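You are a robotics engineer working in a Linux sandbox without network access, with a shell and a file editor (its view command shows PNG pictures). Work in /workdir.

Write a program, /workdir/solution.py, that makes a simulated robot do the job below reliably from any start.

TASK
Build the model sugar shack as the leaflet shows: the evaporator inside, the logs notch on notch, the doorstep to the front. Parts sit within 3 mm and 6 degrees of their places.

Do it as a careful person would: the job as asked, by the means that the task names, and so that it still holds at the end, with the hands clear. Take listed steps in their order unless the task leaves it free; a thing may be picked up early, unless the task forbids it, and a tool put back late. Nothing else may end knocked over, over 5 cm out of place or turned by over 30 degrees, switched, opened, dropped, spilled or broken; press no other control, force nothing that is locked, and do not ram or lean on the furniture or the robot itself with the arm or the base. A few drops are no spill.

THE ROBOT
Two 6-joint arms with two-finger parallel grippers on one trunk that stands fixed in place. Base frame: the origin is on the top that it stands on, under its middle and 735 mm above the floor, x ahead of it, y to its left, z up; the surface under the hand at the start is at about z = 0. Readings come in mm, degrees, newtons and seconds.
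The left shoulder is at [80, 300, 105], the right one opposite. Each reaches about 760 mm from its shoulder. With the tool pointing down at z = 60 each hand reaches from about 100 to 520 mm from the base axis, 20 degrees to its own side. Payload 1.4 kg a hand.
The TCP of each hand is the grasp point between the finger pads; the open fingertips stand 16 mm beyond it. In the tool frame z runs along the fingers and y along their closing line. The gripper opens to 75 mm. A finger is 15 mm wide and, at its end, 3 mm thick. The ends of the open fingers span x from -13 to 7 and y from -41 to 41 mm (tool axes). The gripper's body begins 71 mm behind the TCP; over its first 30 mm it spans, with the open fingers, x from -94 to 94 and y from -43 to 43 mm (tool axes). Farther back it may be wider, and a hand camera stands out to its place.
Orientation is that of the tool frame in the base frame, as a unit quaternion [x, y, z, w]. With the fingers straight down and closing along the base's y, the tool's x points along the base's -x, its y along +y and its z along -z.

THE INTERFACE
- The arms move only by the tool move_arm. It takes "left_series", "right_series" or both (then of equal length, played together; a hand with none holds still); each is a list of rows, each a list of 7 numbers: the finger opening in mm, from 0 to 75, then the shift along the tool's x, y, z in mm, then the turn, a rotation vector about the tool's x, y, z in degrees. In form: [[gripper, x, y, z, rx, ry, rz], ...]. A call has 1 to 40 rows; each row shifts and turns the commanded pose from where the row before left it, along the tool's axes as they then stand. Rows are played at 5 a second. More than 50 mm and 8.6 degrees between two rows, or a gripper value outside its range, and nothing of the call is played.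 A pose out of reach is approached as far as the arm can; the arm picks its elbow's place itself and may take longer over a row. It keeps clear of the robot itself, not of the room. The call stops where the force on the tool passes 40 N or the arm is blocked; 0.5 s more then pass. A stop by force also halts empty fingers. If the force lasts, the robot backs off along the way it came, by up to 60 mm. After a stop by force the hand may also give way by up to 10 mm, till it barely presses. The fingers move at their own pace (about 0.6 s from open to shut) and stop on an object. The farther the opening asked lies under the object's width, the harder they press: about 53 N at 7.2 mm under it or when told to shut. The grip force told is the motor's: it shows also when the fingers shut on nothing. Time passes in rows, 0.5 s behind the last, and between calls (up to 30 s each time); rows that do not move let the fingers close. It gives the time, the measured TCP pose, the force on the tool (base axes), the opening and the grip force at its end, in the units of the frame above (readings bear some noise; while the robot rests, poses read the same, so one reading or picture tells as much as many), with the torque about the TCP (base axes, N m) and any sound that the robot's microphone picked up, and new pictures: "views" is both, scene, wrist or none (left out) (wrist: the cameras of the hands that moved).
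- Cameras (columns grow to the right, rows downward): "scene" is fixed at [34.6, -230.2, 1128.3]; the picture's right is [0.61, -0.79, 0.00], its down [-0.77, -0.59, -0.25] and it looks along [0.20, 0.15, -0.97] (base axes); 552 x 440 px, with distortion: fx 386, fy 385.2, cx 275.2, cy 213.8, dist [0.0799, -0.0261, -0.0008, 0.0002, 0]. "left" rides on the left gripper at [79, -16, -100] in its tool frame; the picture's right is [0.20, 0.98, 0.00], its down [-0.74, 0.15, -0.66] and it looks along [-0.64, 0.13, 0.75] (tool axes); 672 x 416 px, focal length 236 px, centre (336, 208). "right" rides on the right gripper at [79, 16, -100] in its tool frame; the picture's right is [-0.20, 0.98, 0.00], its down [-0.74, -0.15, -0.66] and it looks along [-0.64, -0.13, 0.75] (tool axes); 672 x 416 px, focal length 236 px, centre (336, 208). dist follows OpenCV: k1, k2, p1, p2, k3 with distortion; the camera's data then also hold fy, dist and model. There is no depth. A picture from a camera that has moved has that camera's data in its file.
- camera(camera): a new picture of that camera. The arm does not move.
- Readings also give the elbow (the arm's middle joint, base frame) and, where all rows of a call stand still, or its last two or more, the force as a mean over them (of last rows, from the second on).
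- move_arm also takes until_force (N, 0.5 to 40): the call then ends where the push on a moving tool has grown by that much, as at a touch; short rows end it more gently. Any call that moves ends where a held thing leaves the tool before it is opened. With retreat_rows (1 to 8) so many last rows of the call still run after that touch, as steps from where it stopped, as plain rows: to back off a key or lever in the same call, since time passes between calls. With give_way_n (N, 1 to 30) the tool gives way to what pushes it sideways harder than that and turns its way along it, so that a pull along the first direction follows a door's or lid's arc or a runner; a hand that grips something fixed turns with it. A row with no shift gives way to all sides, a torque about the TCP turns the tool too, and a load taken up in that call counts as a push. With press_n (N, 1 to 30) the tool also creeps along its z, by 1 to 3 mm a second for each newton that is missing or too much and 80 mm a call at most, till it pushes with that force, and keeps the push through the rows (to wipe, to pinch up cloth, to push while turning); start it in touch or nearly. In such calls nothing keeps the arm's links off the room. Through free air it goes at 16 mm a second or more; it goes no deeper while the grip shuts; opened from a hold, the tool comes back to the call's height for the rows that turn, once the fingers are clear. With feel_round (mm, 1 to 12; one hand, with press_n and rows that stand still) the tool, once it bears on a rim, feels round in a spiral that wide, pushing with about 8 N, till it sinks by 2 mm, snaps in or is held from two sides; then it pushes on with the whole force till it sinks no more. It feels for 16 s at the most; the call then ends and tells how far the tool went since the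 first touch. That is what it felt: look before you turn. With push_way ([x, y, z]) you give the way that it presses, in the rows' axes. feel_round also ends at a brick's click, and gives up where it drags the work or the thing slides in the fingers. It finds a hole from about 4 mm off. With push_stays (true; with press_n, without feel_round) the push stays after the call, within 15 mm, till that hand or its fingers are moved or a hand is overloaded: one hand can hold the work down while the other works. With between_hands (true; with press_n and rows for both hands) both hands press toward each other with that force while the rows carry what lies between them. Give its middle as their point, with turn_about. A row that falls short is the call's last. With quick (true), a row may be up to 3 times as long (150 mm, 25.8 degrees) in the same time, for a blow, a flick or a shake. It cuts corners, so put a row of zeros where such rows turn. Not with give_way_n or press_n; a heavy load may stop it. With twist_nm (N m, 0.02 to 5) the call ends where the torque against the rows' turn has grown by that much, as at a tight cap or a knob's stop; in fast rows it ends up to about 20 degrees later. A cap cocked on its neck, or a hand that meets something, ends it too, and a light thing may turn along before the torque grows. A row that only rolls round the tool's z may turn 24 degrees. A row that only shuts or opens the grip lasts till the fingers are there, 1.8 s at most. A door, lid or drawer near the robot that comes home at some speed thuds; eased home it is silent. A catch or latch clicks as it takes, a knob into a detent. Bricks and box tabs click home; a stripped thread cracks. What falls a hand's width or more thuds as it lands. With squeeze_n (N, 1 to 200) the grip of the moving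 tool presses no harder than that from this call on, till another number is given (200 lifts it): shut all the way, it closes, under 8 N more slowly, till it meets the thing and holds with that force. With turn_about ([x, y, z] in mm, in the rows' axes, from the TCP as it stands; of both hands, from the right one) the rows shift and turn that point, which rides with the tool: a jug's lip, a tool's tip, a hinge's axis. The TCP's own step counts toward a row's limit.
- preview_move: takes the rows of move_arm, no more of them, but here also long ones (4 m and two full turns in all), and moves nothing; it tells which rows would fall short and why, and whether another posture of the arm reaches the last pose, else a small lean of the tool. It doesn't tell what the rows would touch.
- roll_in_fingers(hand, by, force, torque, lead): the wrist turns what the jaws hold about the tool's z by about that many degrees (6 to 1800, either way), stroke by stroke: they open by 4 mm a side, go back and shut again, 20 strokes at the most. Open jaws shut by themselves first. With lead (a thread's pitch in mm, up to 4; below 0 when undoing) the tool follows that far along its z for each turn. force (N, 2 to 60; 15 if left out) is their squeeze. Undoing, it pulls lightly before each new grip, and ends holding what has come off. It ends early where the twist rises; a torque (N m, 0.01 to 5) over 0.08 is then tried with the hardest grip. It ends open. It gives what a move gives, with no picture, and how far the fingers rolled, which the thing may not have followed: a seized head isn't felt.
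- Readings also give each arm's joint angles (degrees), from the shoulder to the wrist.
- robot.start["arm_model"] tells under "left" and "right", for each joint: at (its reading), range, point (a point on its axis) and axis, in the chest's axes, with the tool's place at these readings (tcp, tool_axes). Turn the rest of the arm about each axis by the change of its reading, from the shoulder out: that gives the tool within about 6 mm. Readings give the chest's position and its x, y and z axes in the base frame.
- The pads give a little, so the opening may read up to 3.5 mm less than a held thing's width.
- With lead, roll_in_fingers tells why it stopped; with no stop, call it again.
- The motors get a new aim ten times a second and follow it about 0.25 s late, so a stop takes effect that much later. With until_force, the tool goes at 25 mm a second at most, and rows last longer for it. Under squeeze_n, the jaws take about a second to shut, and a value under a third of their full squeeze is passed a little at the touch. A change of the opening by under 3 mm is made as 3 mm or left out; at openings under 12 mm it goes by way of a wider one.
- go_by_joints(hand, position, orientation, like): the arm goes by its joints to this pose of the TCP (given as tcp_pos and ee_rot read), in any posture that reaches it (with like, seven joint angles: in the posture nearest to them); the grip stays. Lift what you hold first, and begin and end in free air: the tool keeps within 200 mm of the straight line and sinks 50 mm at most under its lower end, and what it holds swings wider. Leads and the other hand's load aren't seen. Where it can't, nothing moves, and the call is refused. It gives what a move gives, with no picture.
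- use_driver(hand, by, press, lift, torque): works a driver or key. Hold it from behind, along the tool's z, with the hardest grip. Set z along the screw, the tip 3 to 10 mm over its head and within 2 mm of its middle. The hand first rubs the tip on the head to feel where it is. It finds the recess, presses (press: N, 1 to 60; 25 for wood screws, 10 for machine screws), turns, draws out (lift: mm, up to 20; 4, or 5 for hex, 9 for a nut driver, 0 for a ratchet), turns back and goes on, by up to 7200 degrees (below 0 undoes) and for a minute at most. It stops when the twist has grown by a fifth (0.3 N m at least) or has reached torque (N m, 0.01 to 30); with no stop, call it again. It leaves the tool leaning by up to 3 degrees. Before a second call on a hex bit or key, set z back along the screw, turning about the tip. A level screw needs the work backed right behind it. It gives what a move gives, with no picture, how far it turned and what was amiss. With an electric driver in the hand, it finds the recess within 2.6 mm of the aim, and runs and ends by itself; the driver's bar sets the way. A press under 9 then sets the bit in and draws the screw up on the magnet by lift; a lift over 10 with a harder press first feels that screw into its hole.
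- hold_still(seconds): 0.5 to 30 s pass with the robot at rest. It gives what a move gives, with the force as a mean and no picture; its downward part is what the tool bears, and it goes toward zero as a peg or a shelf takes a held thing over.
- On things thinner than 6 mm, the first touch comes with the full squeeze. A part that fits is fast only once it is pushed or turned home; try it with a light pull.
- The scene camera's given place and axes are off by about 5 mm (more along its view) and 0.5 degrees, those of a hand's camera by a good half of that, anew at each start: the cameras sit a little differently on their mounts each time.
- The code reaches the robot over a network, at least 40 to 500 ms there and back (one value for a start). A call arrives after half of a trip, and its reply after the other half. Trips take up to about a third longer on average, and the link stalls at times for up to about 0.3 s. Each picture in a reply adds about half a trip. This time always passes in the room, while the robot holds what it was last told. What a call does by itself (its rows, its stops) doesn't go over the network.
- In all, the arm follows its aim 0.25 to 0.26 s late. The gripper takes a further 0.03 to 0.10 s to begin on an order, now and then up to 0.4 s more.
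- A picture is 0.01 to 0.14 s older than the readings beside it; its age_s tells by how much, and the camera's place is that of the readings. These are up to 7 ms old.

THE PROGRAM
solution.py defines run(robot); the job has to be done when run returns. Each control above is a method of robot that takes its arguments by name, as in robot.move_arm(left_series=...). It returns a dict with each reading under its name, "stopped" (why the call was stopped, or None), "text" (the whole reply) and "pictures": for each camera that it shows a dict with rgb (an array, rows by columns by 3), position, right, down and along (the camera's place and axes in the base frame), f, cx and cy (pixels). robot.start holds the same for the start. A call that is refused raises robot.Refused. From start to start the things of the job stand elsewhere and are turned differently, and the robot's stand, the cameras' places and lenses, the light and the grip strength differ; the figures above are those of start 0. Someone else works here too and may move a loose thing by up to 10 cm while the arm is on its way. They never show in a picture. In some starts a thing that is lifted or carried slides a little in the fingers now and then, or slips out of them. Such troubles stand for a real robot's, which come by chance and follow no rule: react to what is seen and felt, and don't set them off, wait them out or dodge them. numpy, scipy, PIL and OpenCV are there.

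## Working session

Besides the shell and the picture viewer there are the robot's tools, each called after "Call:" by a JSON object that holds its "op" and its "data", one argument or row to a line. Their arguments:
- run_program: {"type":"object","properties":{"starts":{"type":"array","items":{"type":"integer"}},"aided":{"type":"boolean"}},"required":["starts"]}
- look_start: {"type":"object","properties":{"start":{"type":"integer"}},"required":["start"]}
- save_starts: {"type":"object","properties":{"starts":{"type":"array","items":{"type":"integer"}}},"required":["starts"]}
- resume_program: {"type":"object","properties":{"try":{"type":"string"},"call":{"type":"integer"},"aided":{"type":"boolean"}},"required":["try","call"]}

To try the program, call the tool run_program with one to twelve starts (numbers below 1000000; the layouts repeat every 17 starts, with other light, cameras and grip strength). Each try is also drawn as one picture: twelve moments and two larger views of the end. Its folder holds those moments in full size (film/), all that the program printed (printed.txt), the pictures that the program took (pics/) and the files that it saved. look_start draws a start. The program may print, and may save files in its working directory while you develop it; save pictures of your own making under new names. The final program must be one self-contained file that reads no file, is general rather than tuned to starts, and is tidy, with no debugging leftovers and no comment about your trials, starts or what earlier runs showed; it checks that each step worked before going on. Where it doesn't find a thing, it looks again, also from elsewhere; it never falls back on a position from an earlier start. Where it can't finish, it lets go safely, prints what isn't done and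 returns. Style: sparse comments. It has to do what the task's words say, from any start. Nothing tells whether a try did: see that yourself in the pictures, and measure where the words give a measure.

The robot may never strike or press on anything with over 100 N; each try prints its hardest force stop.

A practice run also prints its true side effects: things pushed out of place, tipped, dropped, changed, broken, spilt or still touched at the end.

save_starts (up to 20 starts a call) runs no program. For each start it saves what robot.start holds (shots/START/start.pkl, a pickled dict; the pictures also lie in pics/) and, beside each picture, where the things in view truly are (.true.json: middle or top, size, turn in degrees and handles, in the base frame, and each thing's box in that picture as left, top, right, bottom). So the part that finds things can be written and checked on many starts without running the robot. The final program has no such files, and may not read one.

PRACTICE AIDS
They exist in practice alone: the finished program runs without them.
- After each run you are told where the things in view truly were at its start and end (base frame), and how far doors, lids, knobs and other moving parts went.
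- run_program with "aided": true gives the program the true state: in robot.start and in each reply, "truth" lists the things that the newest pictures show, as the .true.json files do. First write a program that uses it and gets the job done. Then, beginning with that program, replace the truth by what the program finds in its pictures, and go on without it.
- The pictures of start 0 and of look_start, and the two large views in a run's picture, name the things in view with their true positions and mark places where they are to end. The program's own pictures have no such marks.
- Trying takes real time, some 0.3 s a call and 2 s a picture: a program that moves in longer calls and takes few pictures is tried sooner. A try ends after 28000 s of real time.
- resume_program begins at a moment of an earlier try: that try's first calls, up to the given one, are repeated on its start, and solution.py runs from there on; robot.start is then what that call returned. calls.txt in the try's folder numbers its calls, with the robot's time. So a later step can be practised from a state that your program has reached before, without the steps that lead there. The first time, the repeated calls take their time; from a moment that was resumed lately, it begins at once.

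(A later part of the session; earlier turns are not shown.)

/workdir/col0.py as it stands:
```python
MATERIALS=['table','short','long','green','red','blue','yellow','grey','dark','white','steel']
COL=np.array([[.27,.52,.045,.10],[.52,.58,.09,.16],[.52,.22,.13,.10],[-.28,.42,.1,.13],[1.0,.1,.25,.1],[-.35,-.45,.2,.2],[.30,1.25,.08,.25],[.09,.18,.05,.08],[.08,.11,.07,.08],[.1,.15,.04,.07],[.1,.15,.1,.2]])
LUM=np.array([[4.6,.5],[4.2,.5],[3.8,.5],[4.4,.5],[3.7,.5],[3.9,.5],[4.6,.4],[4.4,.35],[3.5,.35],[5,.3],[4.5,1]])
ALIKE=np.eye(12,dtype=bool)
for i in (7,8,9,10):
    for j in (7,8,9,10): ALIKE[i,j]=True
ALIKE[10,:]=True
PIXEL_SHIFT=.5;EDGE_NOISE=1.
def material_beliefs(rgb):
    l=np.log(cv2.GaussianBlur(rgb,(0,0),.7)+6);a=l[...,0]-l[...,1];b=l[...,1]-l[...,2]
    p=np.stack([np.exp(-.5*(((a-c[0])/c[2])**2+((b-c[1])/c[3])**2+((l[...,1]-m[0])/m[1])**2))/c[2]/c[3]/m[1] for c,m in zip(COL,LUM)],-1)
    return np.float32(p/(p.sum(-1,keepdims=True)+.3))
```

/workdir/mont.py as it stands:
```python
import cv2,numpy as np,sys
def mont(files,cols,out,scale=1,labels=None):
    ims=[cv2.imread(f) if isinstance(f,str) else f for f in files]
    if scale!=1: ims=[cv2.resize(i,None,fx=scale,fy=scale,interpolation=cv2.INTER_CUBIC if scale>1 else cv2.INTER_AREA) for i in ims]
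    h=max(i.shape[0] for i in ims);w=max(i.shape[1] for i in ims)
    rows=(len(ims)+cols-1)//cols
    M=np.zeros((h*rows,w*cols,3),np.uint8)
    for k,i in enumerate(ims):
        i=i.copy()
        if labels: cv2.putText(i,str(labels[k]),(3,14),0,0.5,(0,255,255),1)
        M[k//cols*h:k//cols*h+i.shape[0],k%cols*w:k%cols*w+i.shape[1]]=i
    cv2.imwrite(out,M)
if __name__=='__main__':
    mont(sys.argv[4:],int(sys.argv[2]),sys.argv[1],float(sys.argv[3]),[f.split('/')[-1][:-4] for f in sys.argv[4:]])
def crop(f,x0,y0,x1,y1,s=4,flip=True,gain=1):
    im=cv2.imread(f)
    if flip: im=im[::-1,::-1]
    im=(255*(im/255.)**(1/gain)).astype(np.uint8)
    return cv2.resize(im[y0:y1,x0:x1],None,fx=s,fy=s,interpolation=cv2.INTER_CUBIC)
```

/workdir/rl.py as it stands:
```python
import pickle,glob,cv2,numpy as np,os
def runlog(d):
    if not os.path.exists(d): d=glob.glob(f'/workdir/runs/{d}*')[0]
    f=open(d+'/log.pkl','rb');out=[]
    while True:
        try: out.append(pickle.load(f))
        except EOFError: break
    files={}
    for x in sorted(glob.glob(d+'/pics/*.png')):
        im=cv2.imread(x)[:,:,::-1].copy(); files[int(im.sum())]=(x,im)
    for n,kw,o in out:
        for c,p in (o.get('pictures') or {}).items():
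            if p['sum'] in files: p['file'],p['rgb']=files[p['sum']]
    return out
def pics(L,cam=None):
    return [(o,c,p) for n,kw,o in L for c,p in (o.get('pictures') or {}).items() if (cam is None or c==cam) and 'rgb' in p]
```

View /workdir/view/r6_0.png

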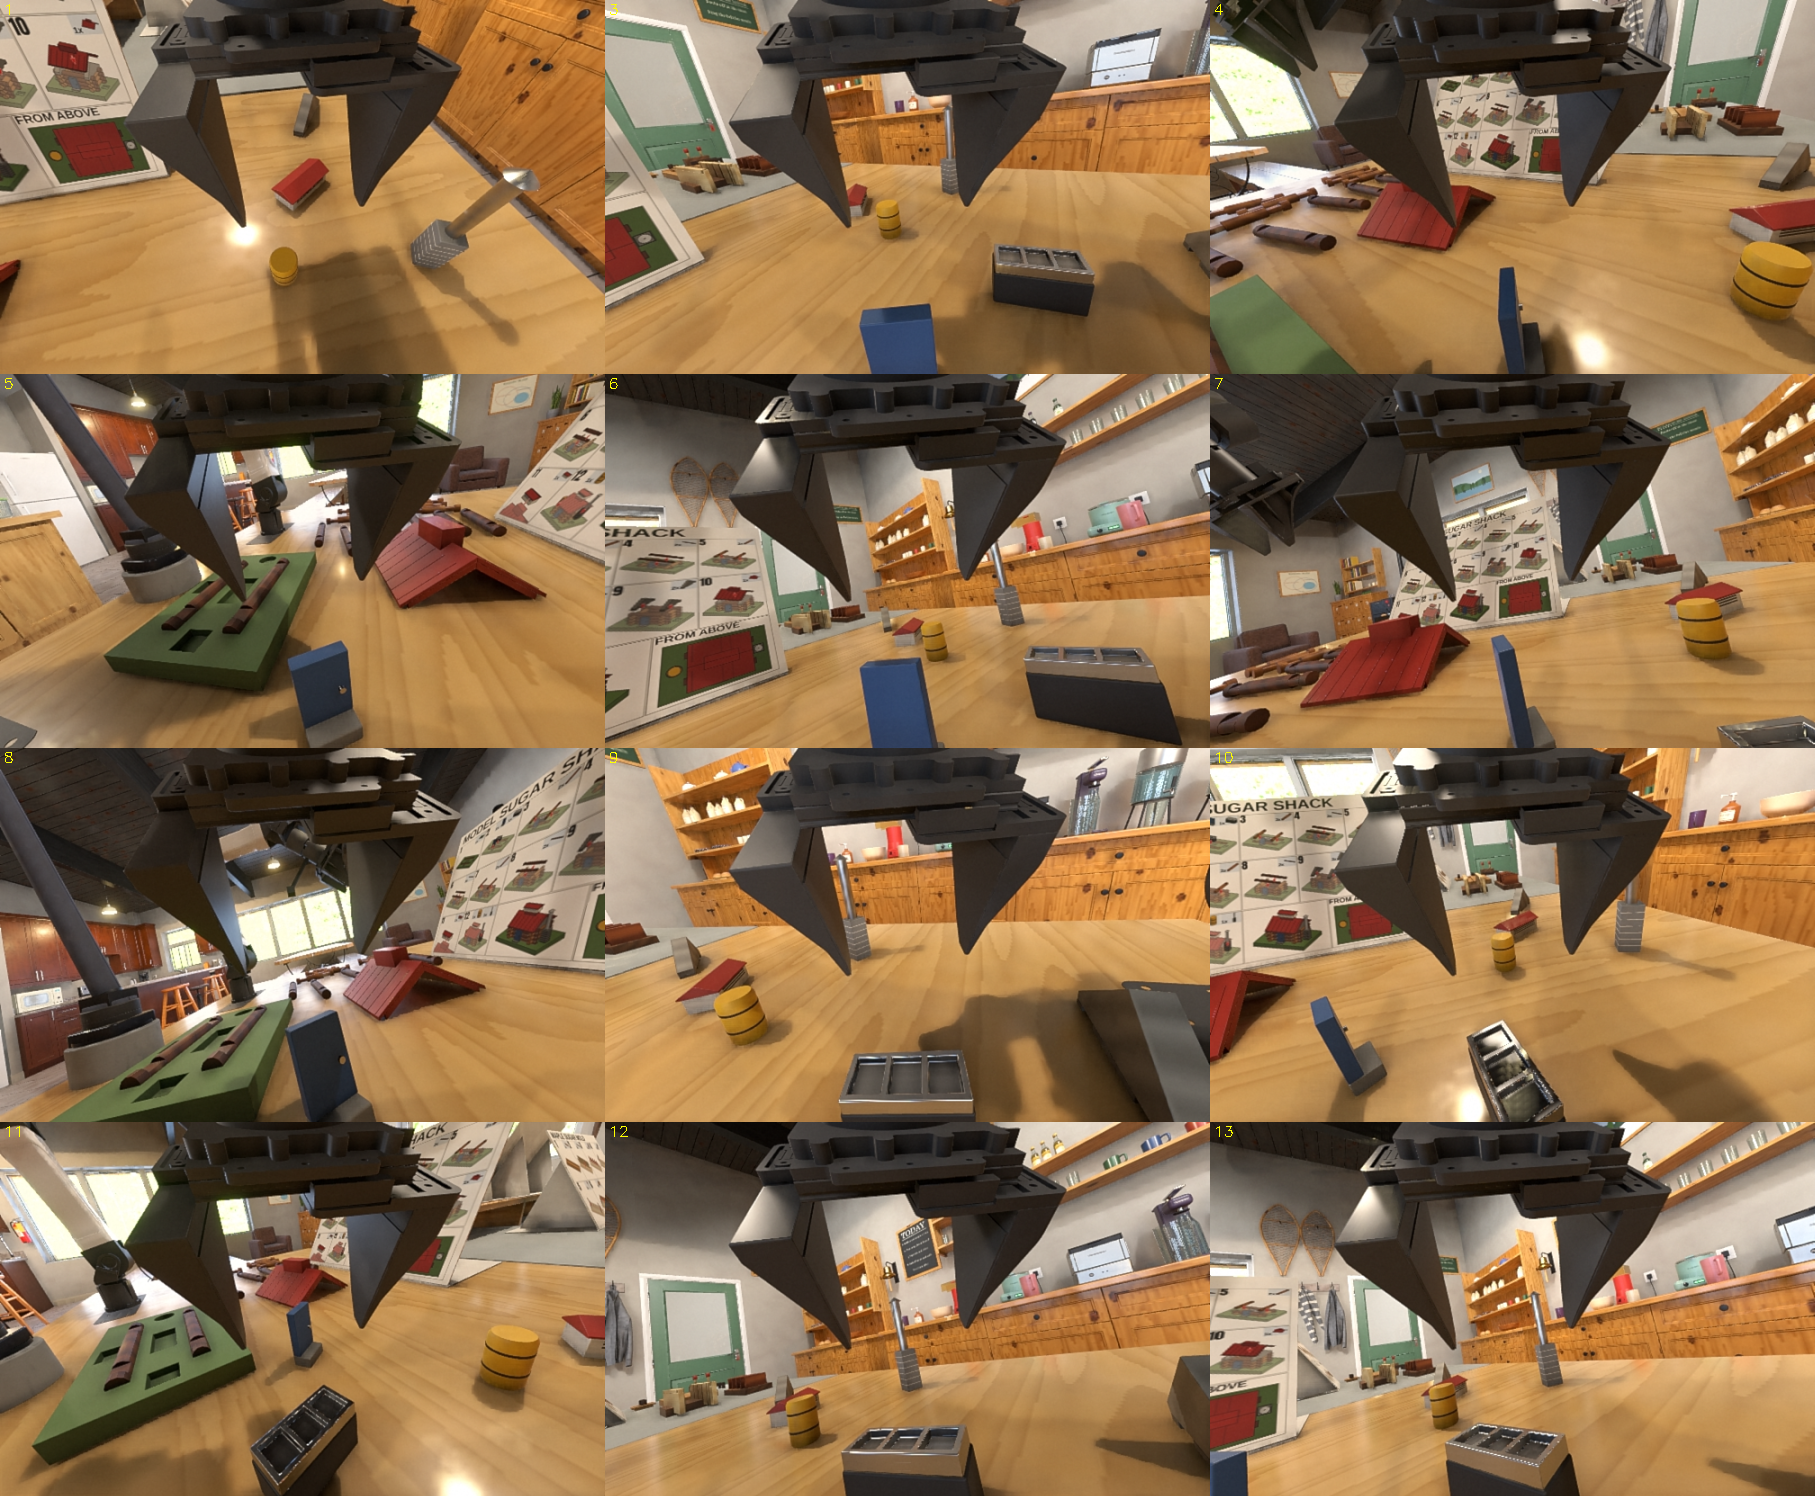

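View /workdir/view/r6_1.png

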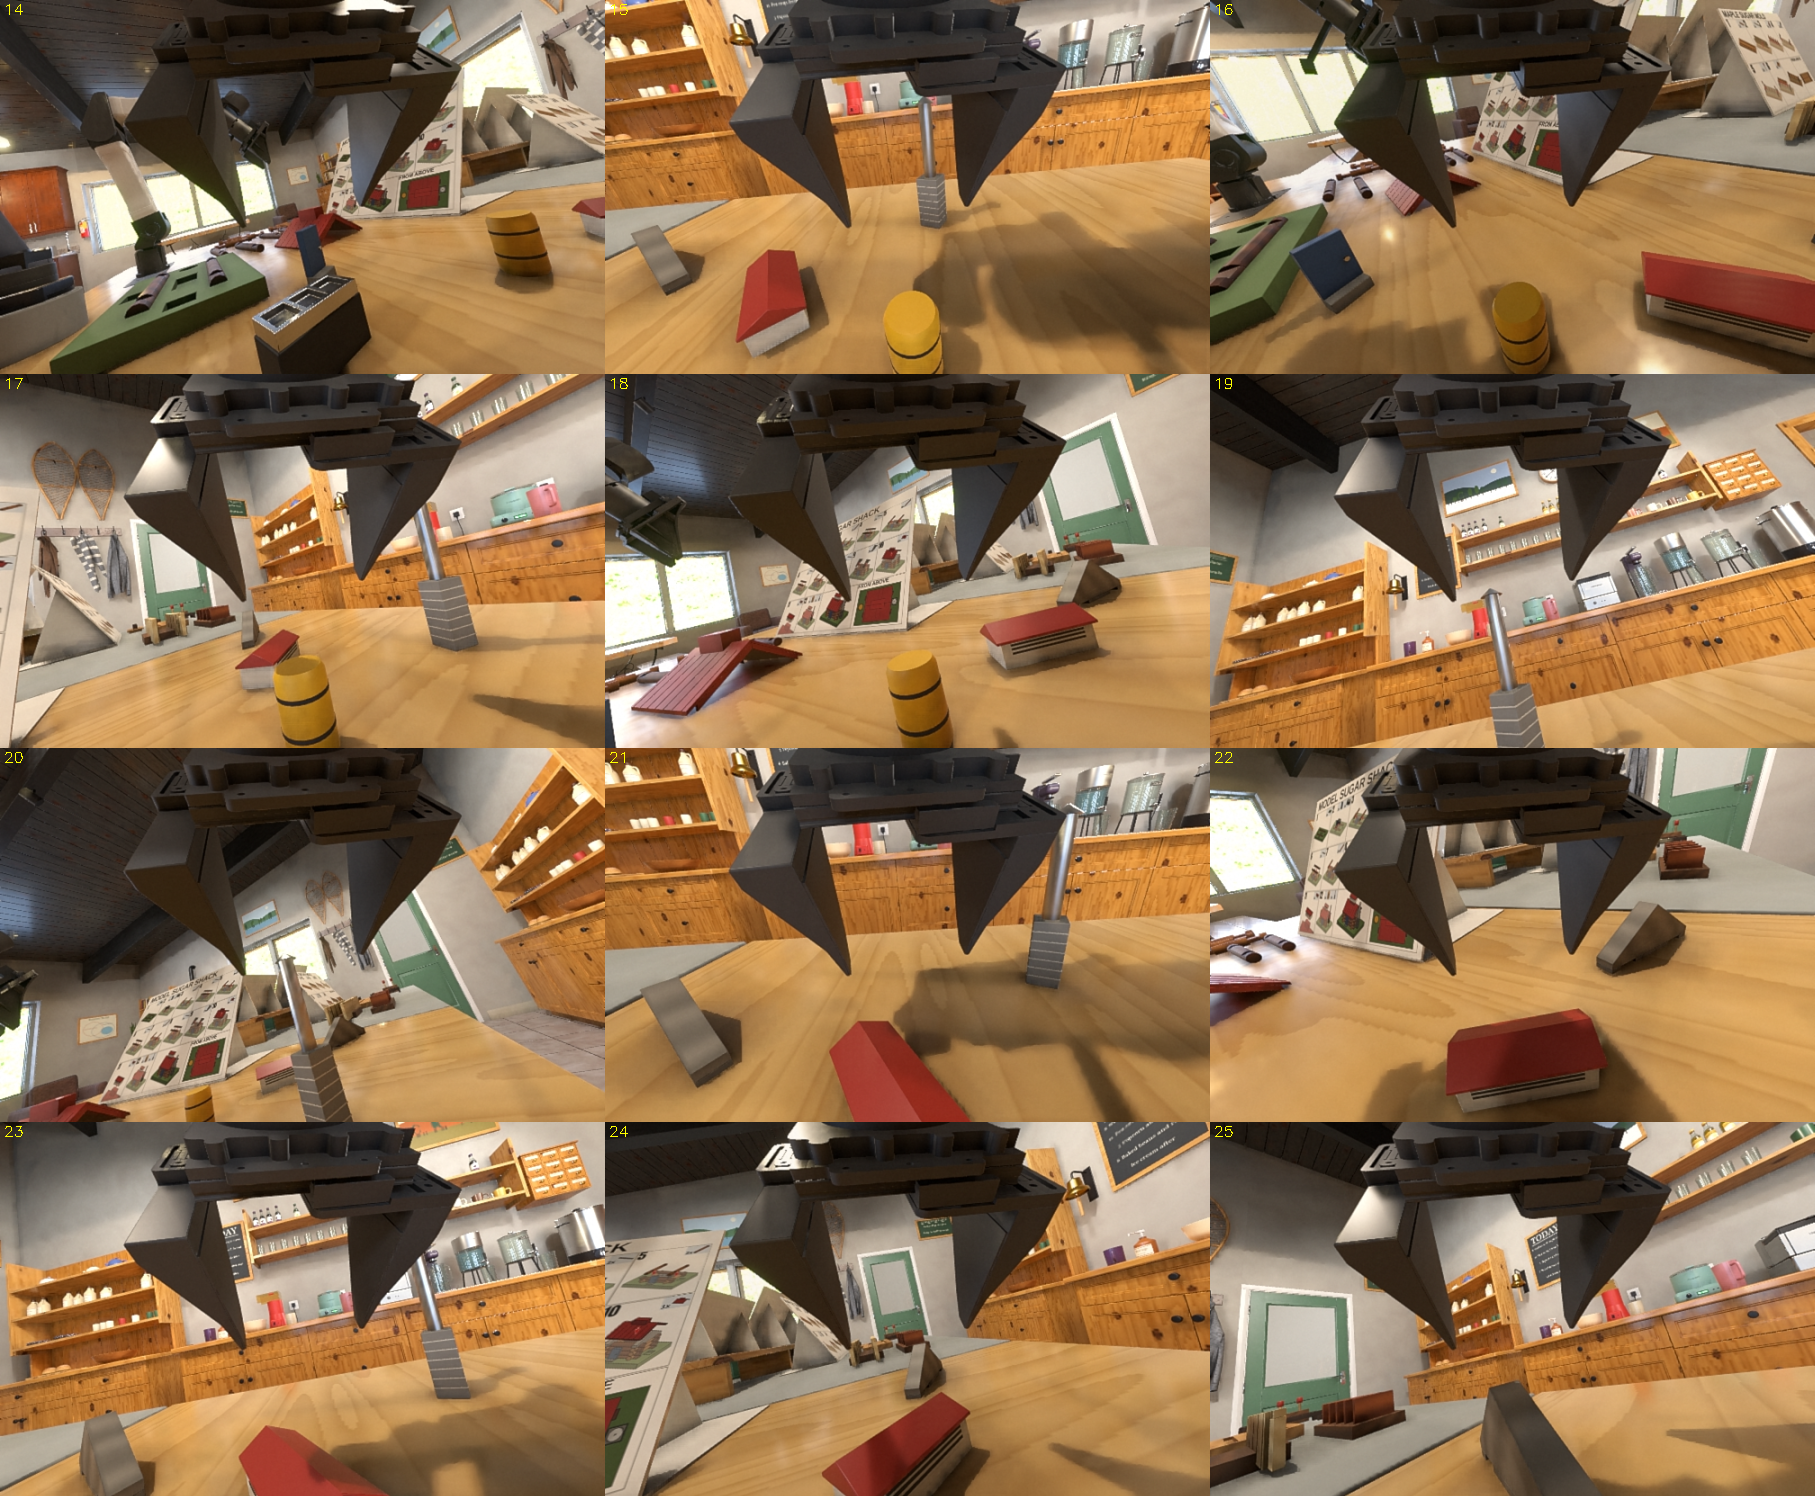

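View /workdir/view/l6_1.png

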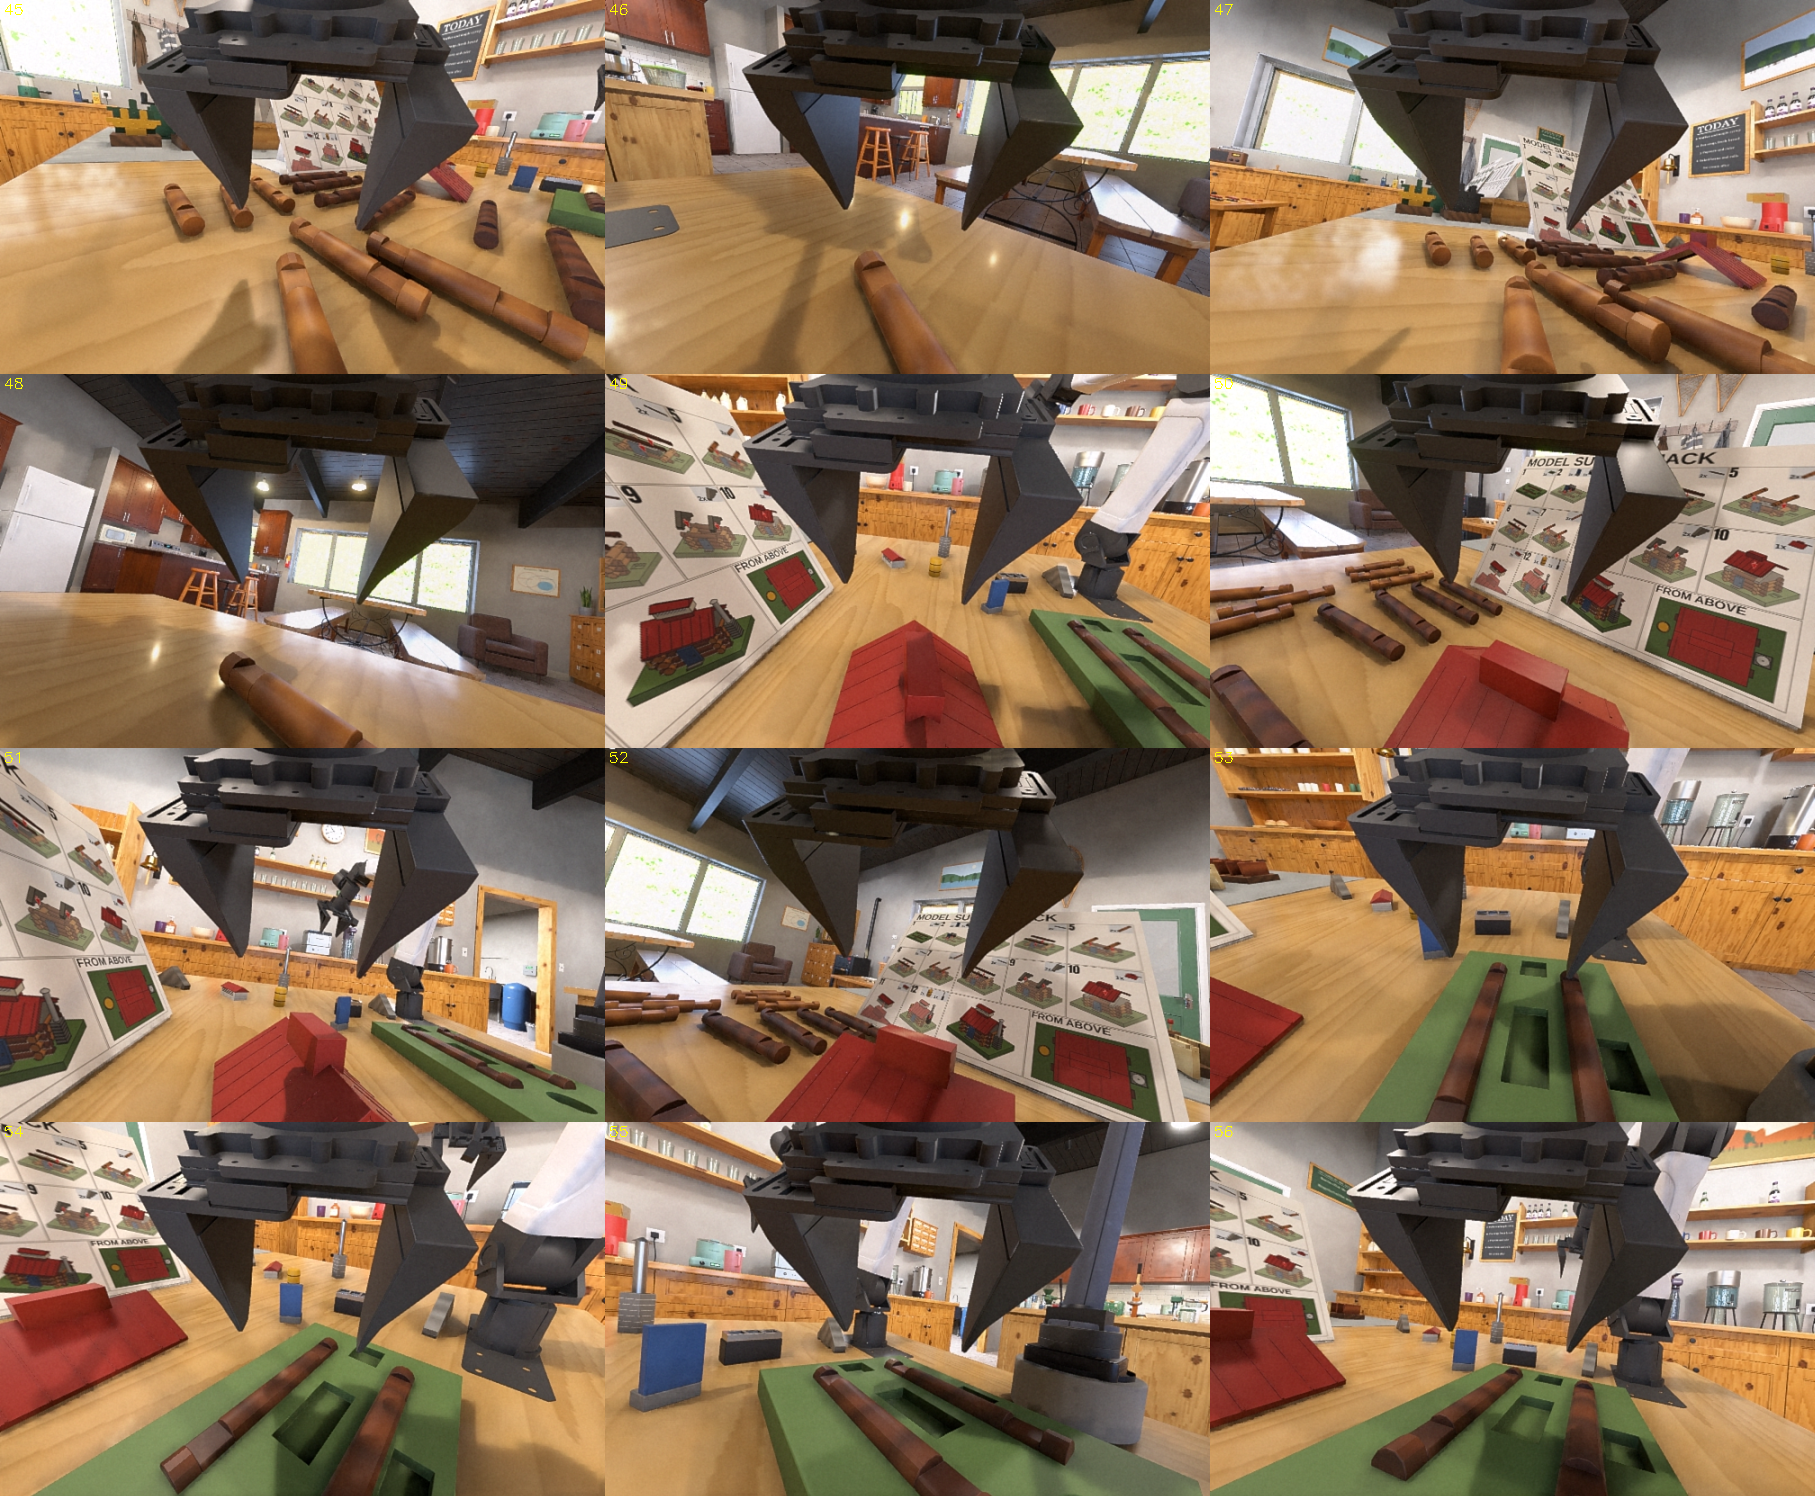

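View /workdir/view/r6_2.png

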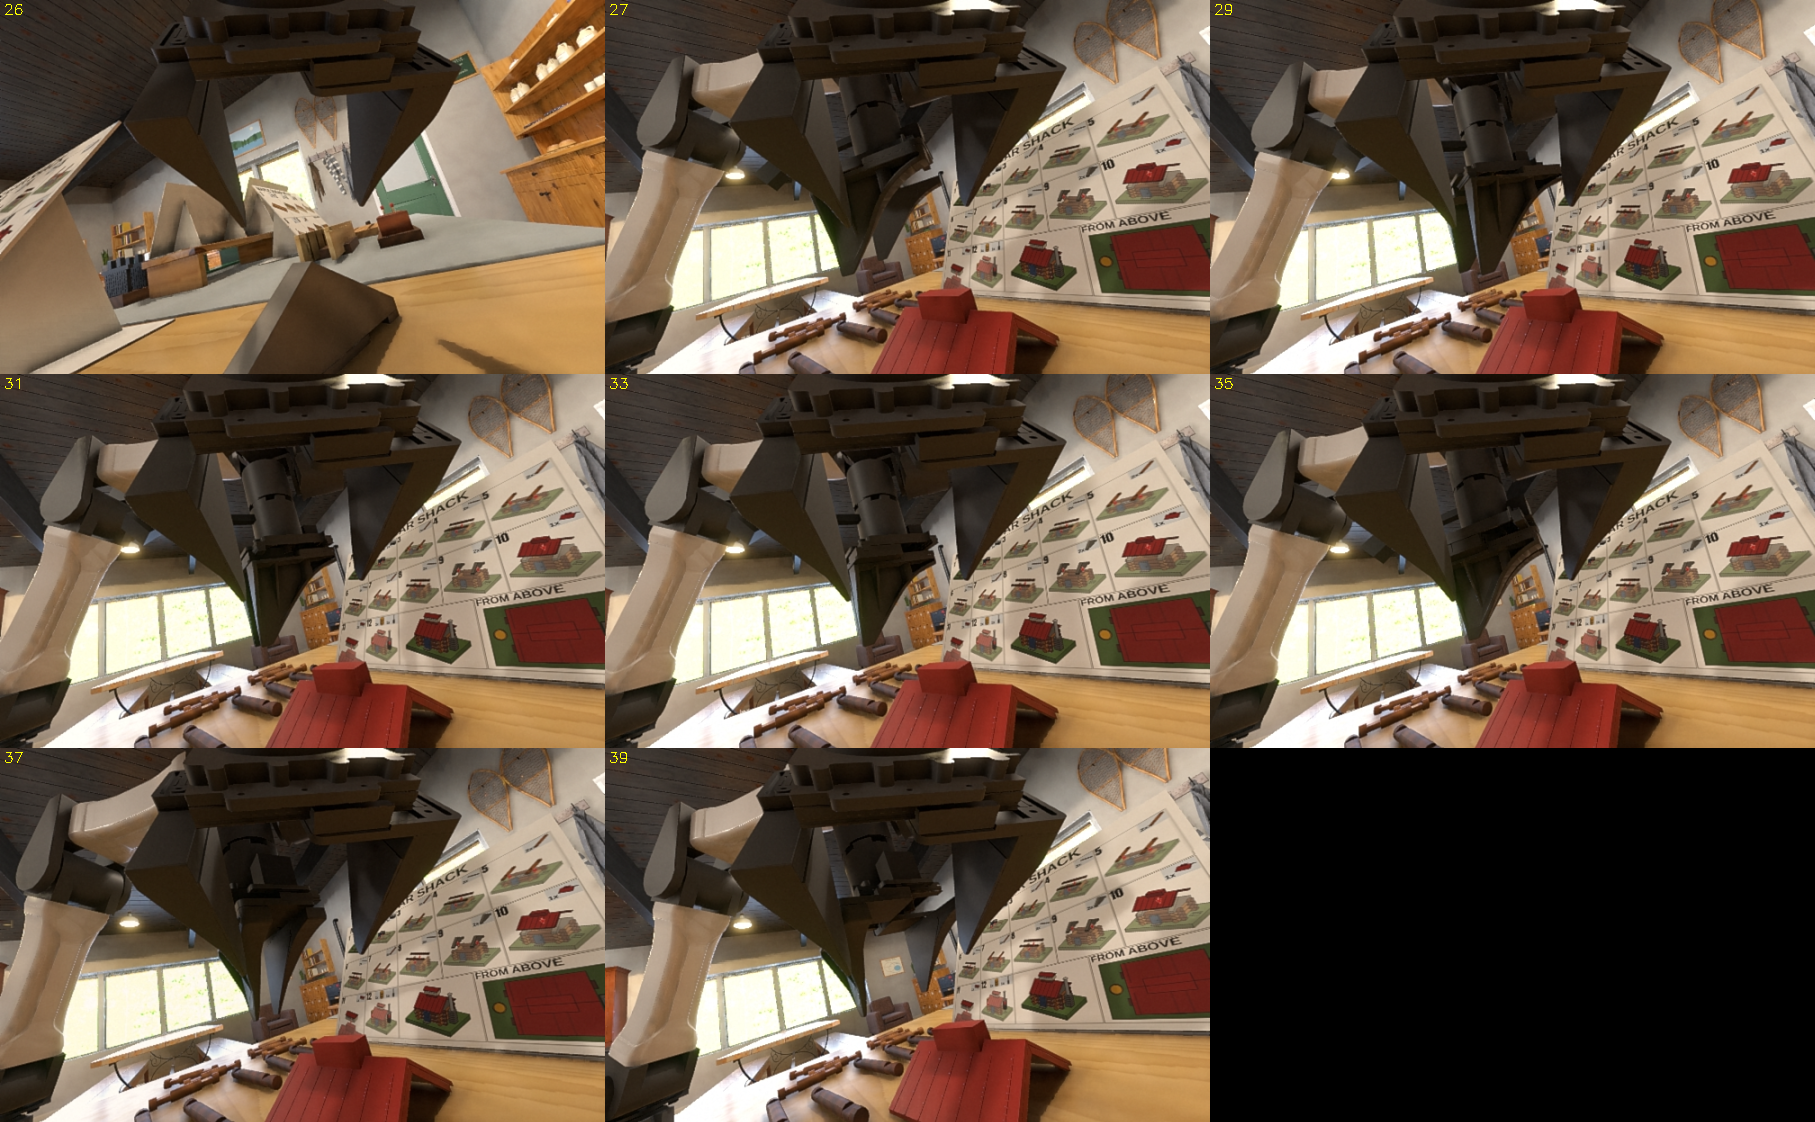

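View /workdir/view/l6_0.png

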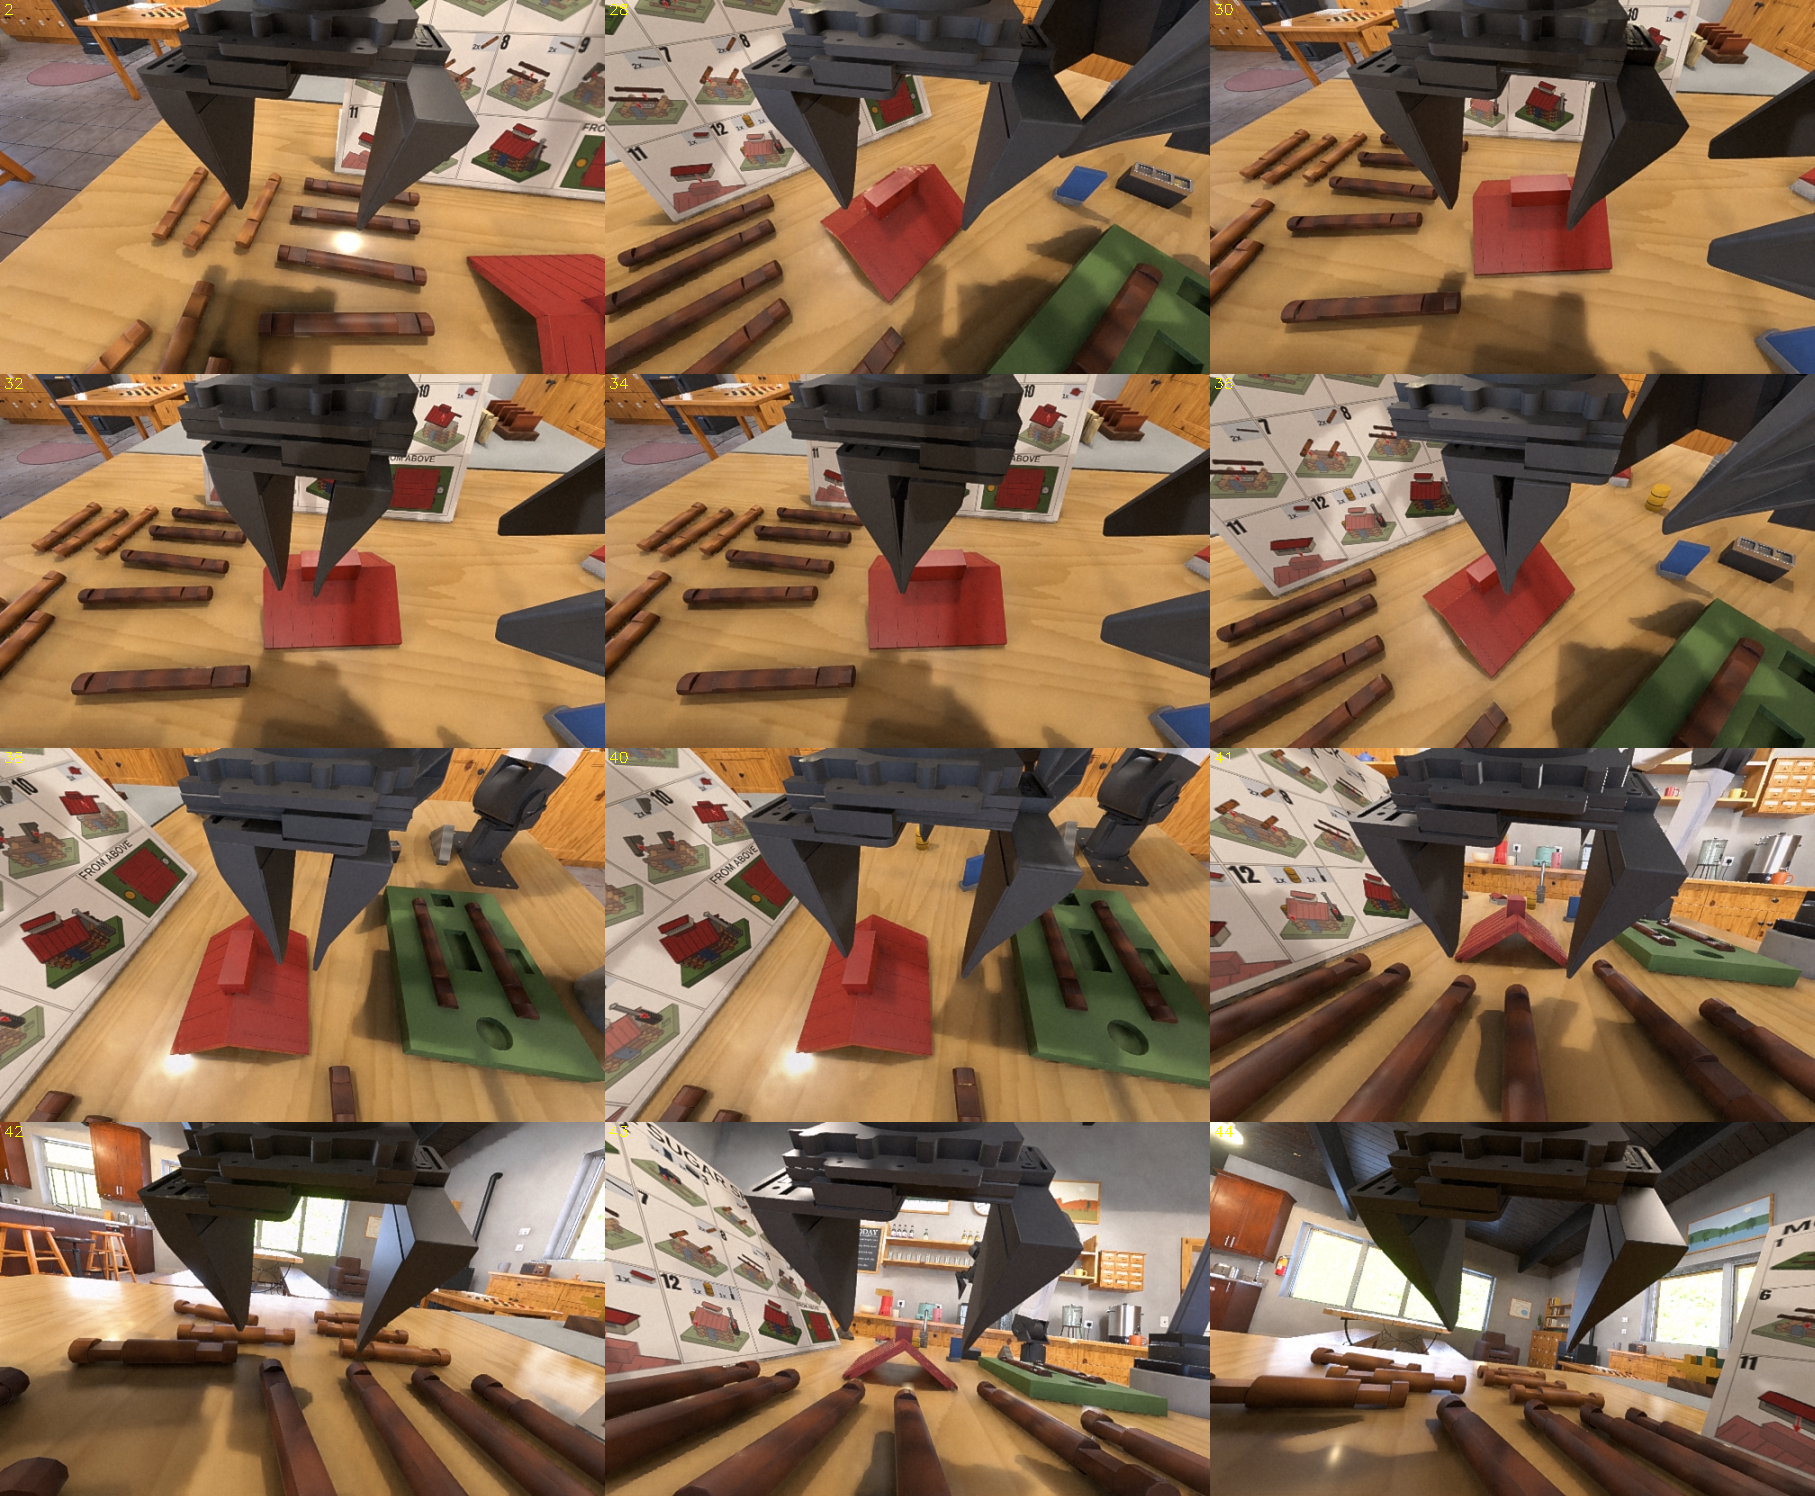

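```bash
cd /workdir && cat > t5.py <<'E'
from cal import *
L=runlog('006')
ps=pics(L)
def z(i,x0,y0,x1,y1,s=4,g=1.6):
    im=ps[i][2]['rgb'][::-1,::-1,::-1]
    im=(255*(im/255.)**(1/g)).astype(np.uint8)
    im=cv2.resize(im[y0:y1,x0:x1],None,fx=s,fy=s,interpolation=cv2.INTER_CUBIC)
    for x in range((x0+19)//20*20,x1,20): cv2.putText(im,str(x),(int((x-x0+.5)*s),12),0,.35,(0,255,255),1);cv2.line(im,(int((x-x0+.5)*s),0),(int((x-x0+.5)*s),6),(0,255,255))
    for y in range((y0+19)//20*20,y1,20): cv2.putText(im,str(y),(8,int((y-y0+.5)*s)+4),0,.35,(0,255,255),1);cv2.line(im,(0,int((y-y0+.5)*s)),(6,int((y-y0+.5)*s)),(0,255,255))
    return im
if __name__=='__main__':
    mont([z(41,140,0,550,270),z(38,140,0,550,270)],1,'view/f.png')
    mont([z(27,210,60,400,320),z(31,210,60,400,320),z(37,210,60,400,320),z(39,210,60,400,320)],2,'view/f2.png')
E
python t5.py
```

```text
(no output)
```

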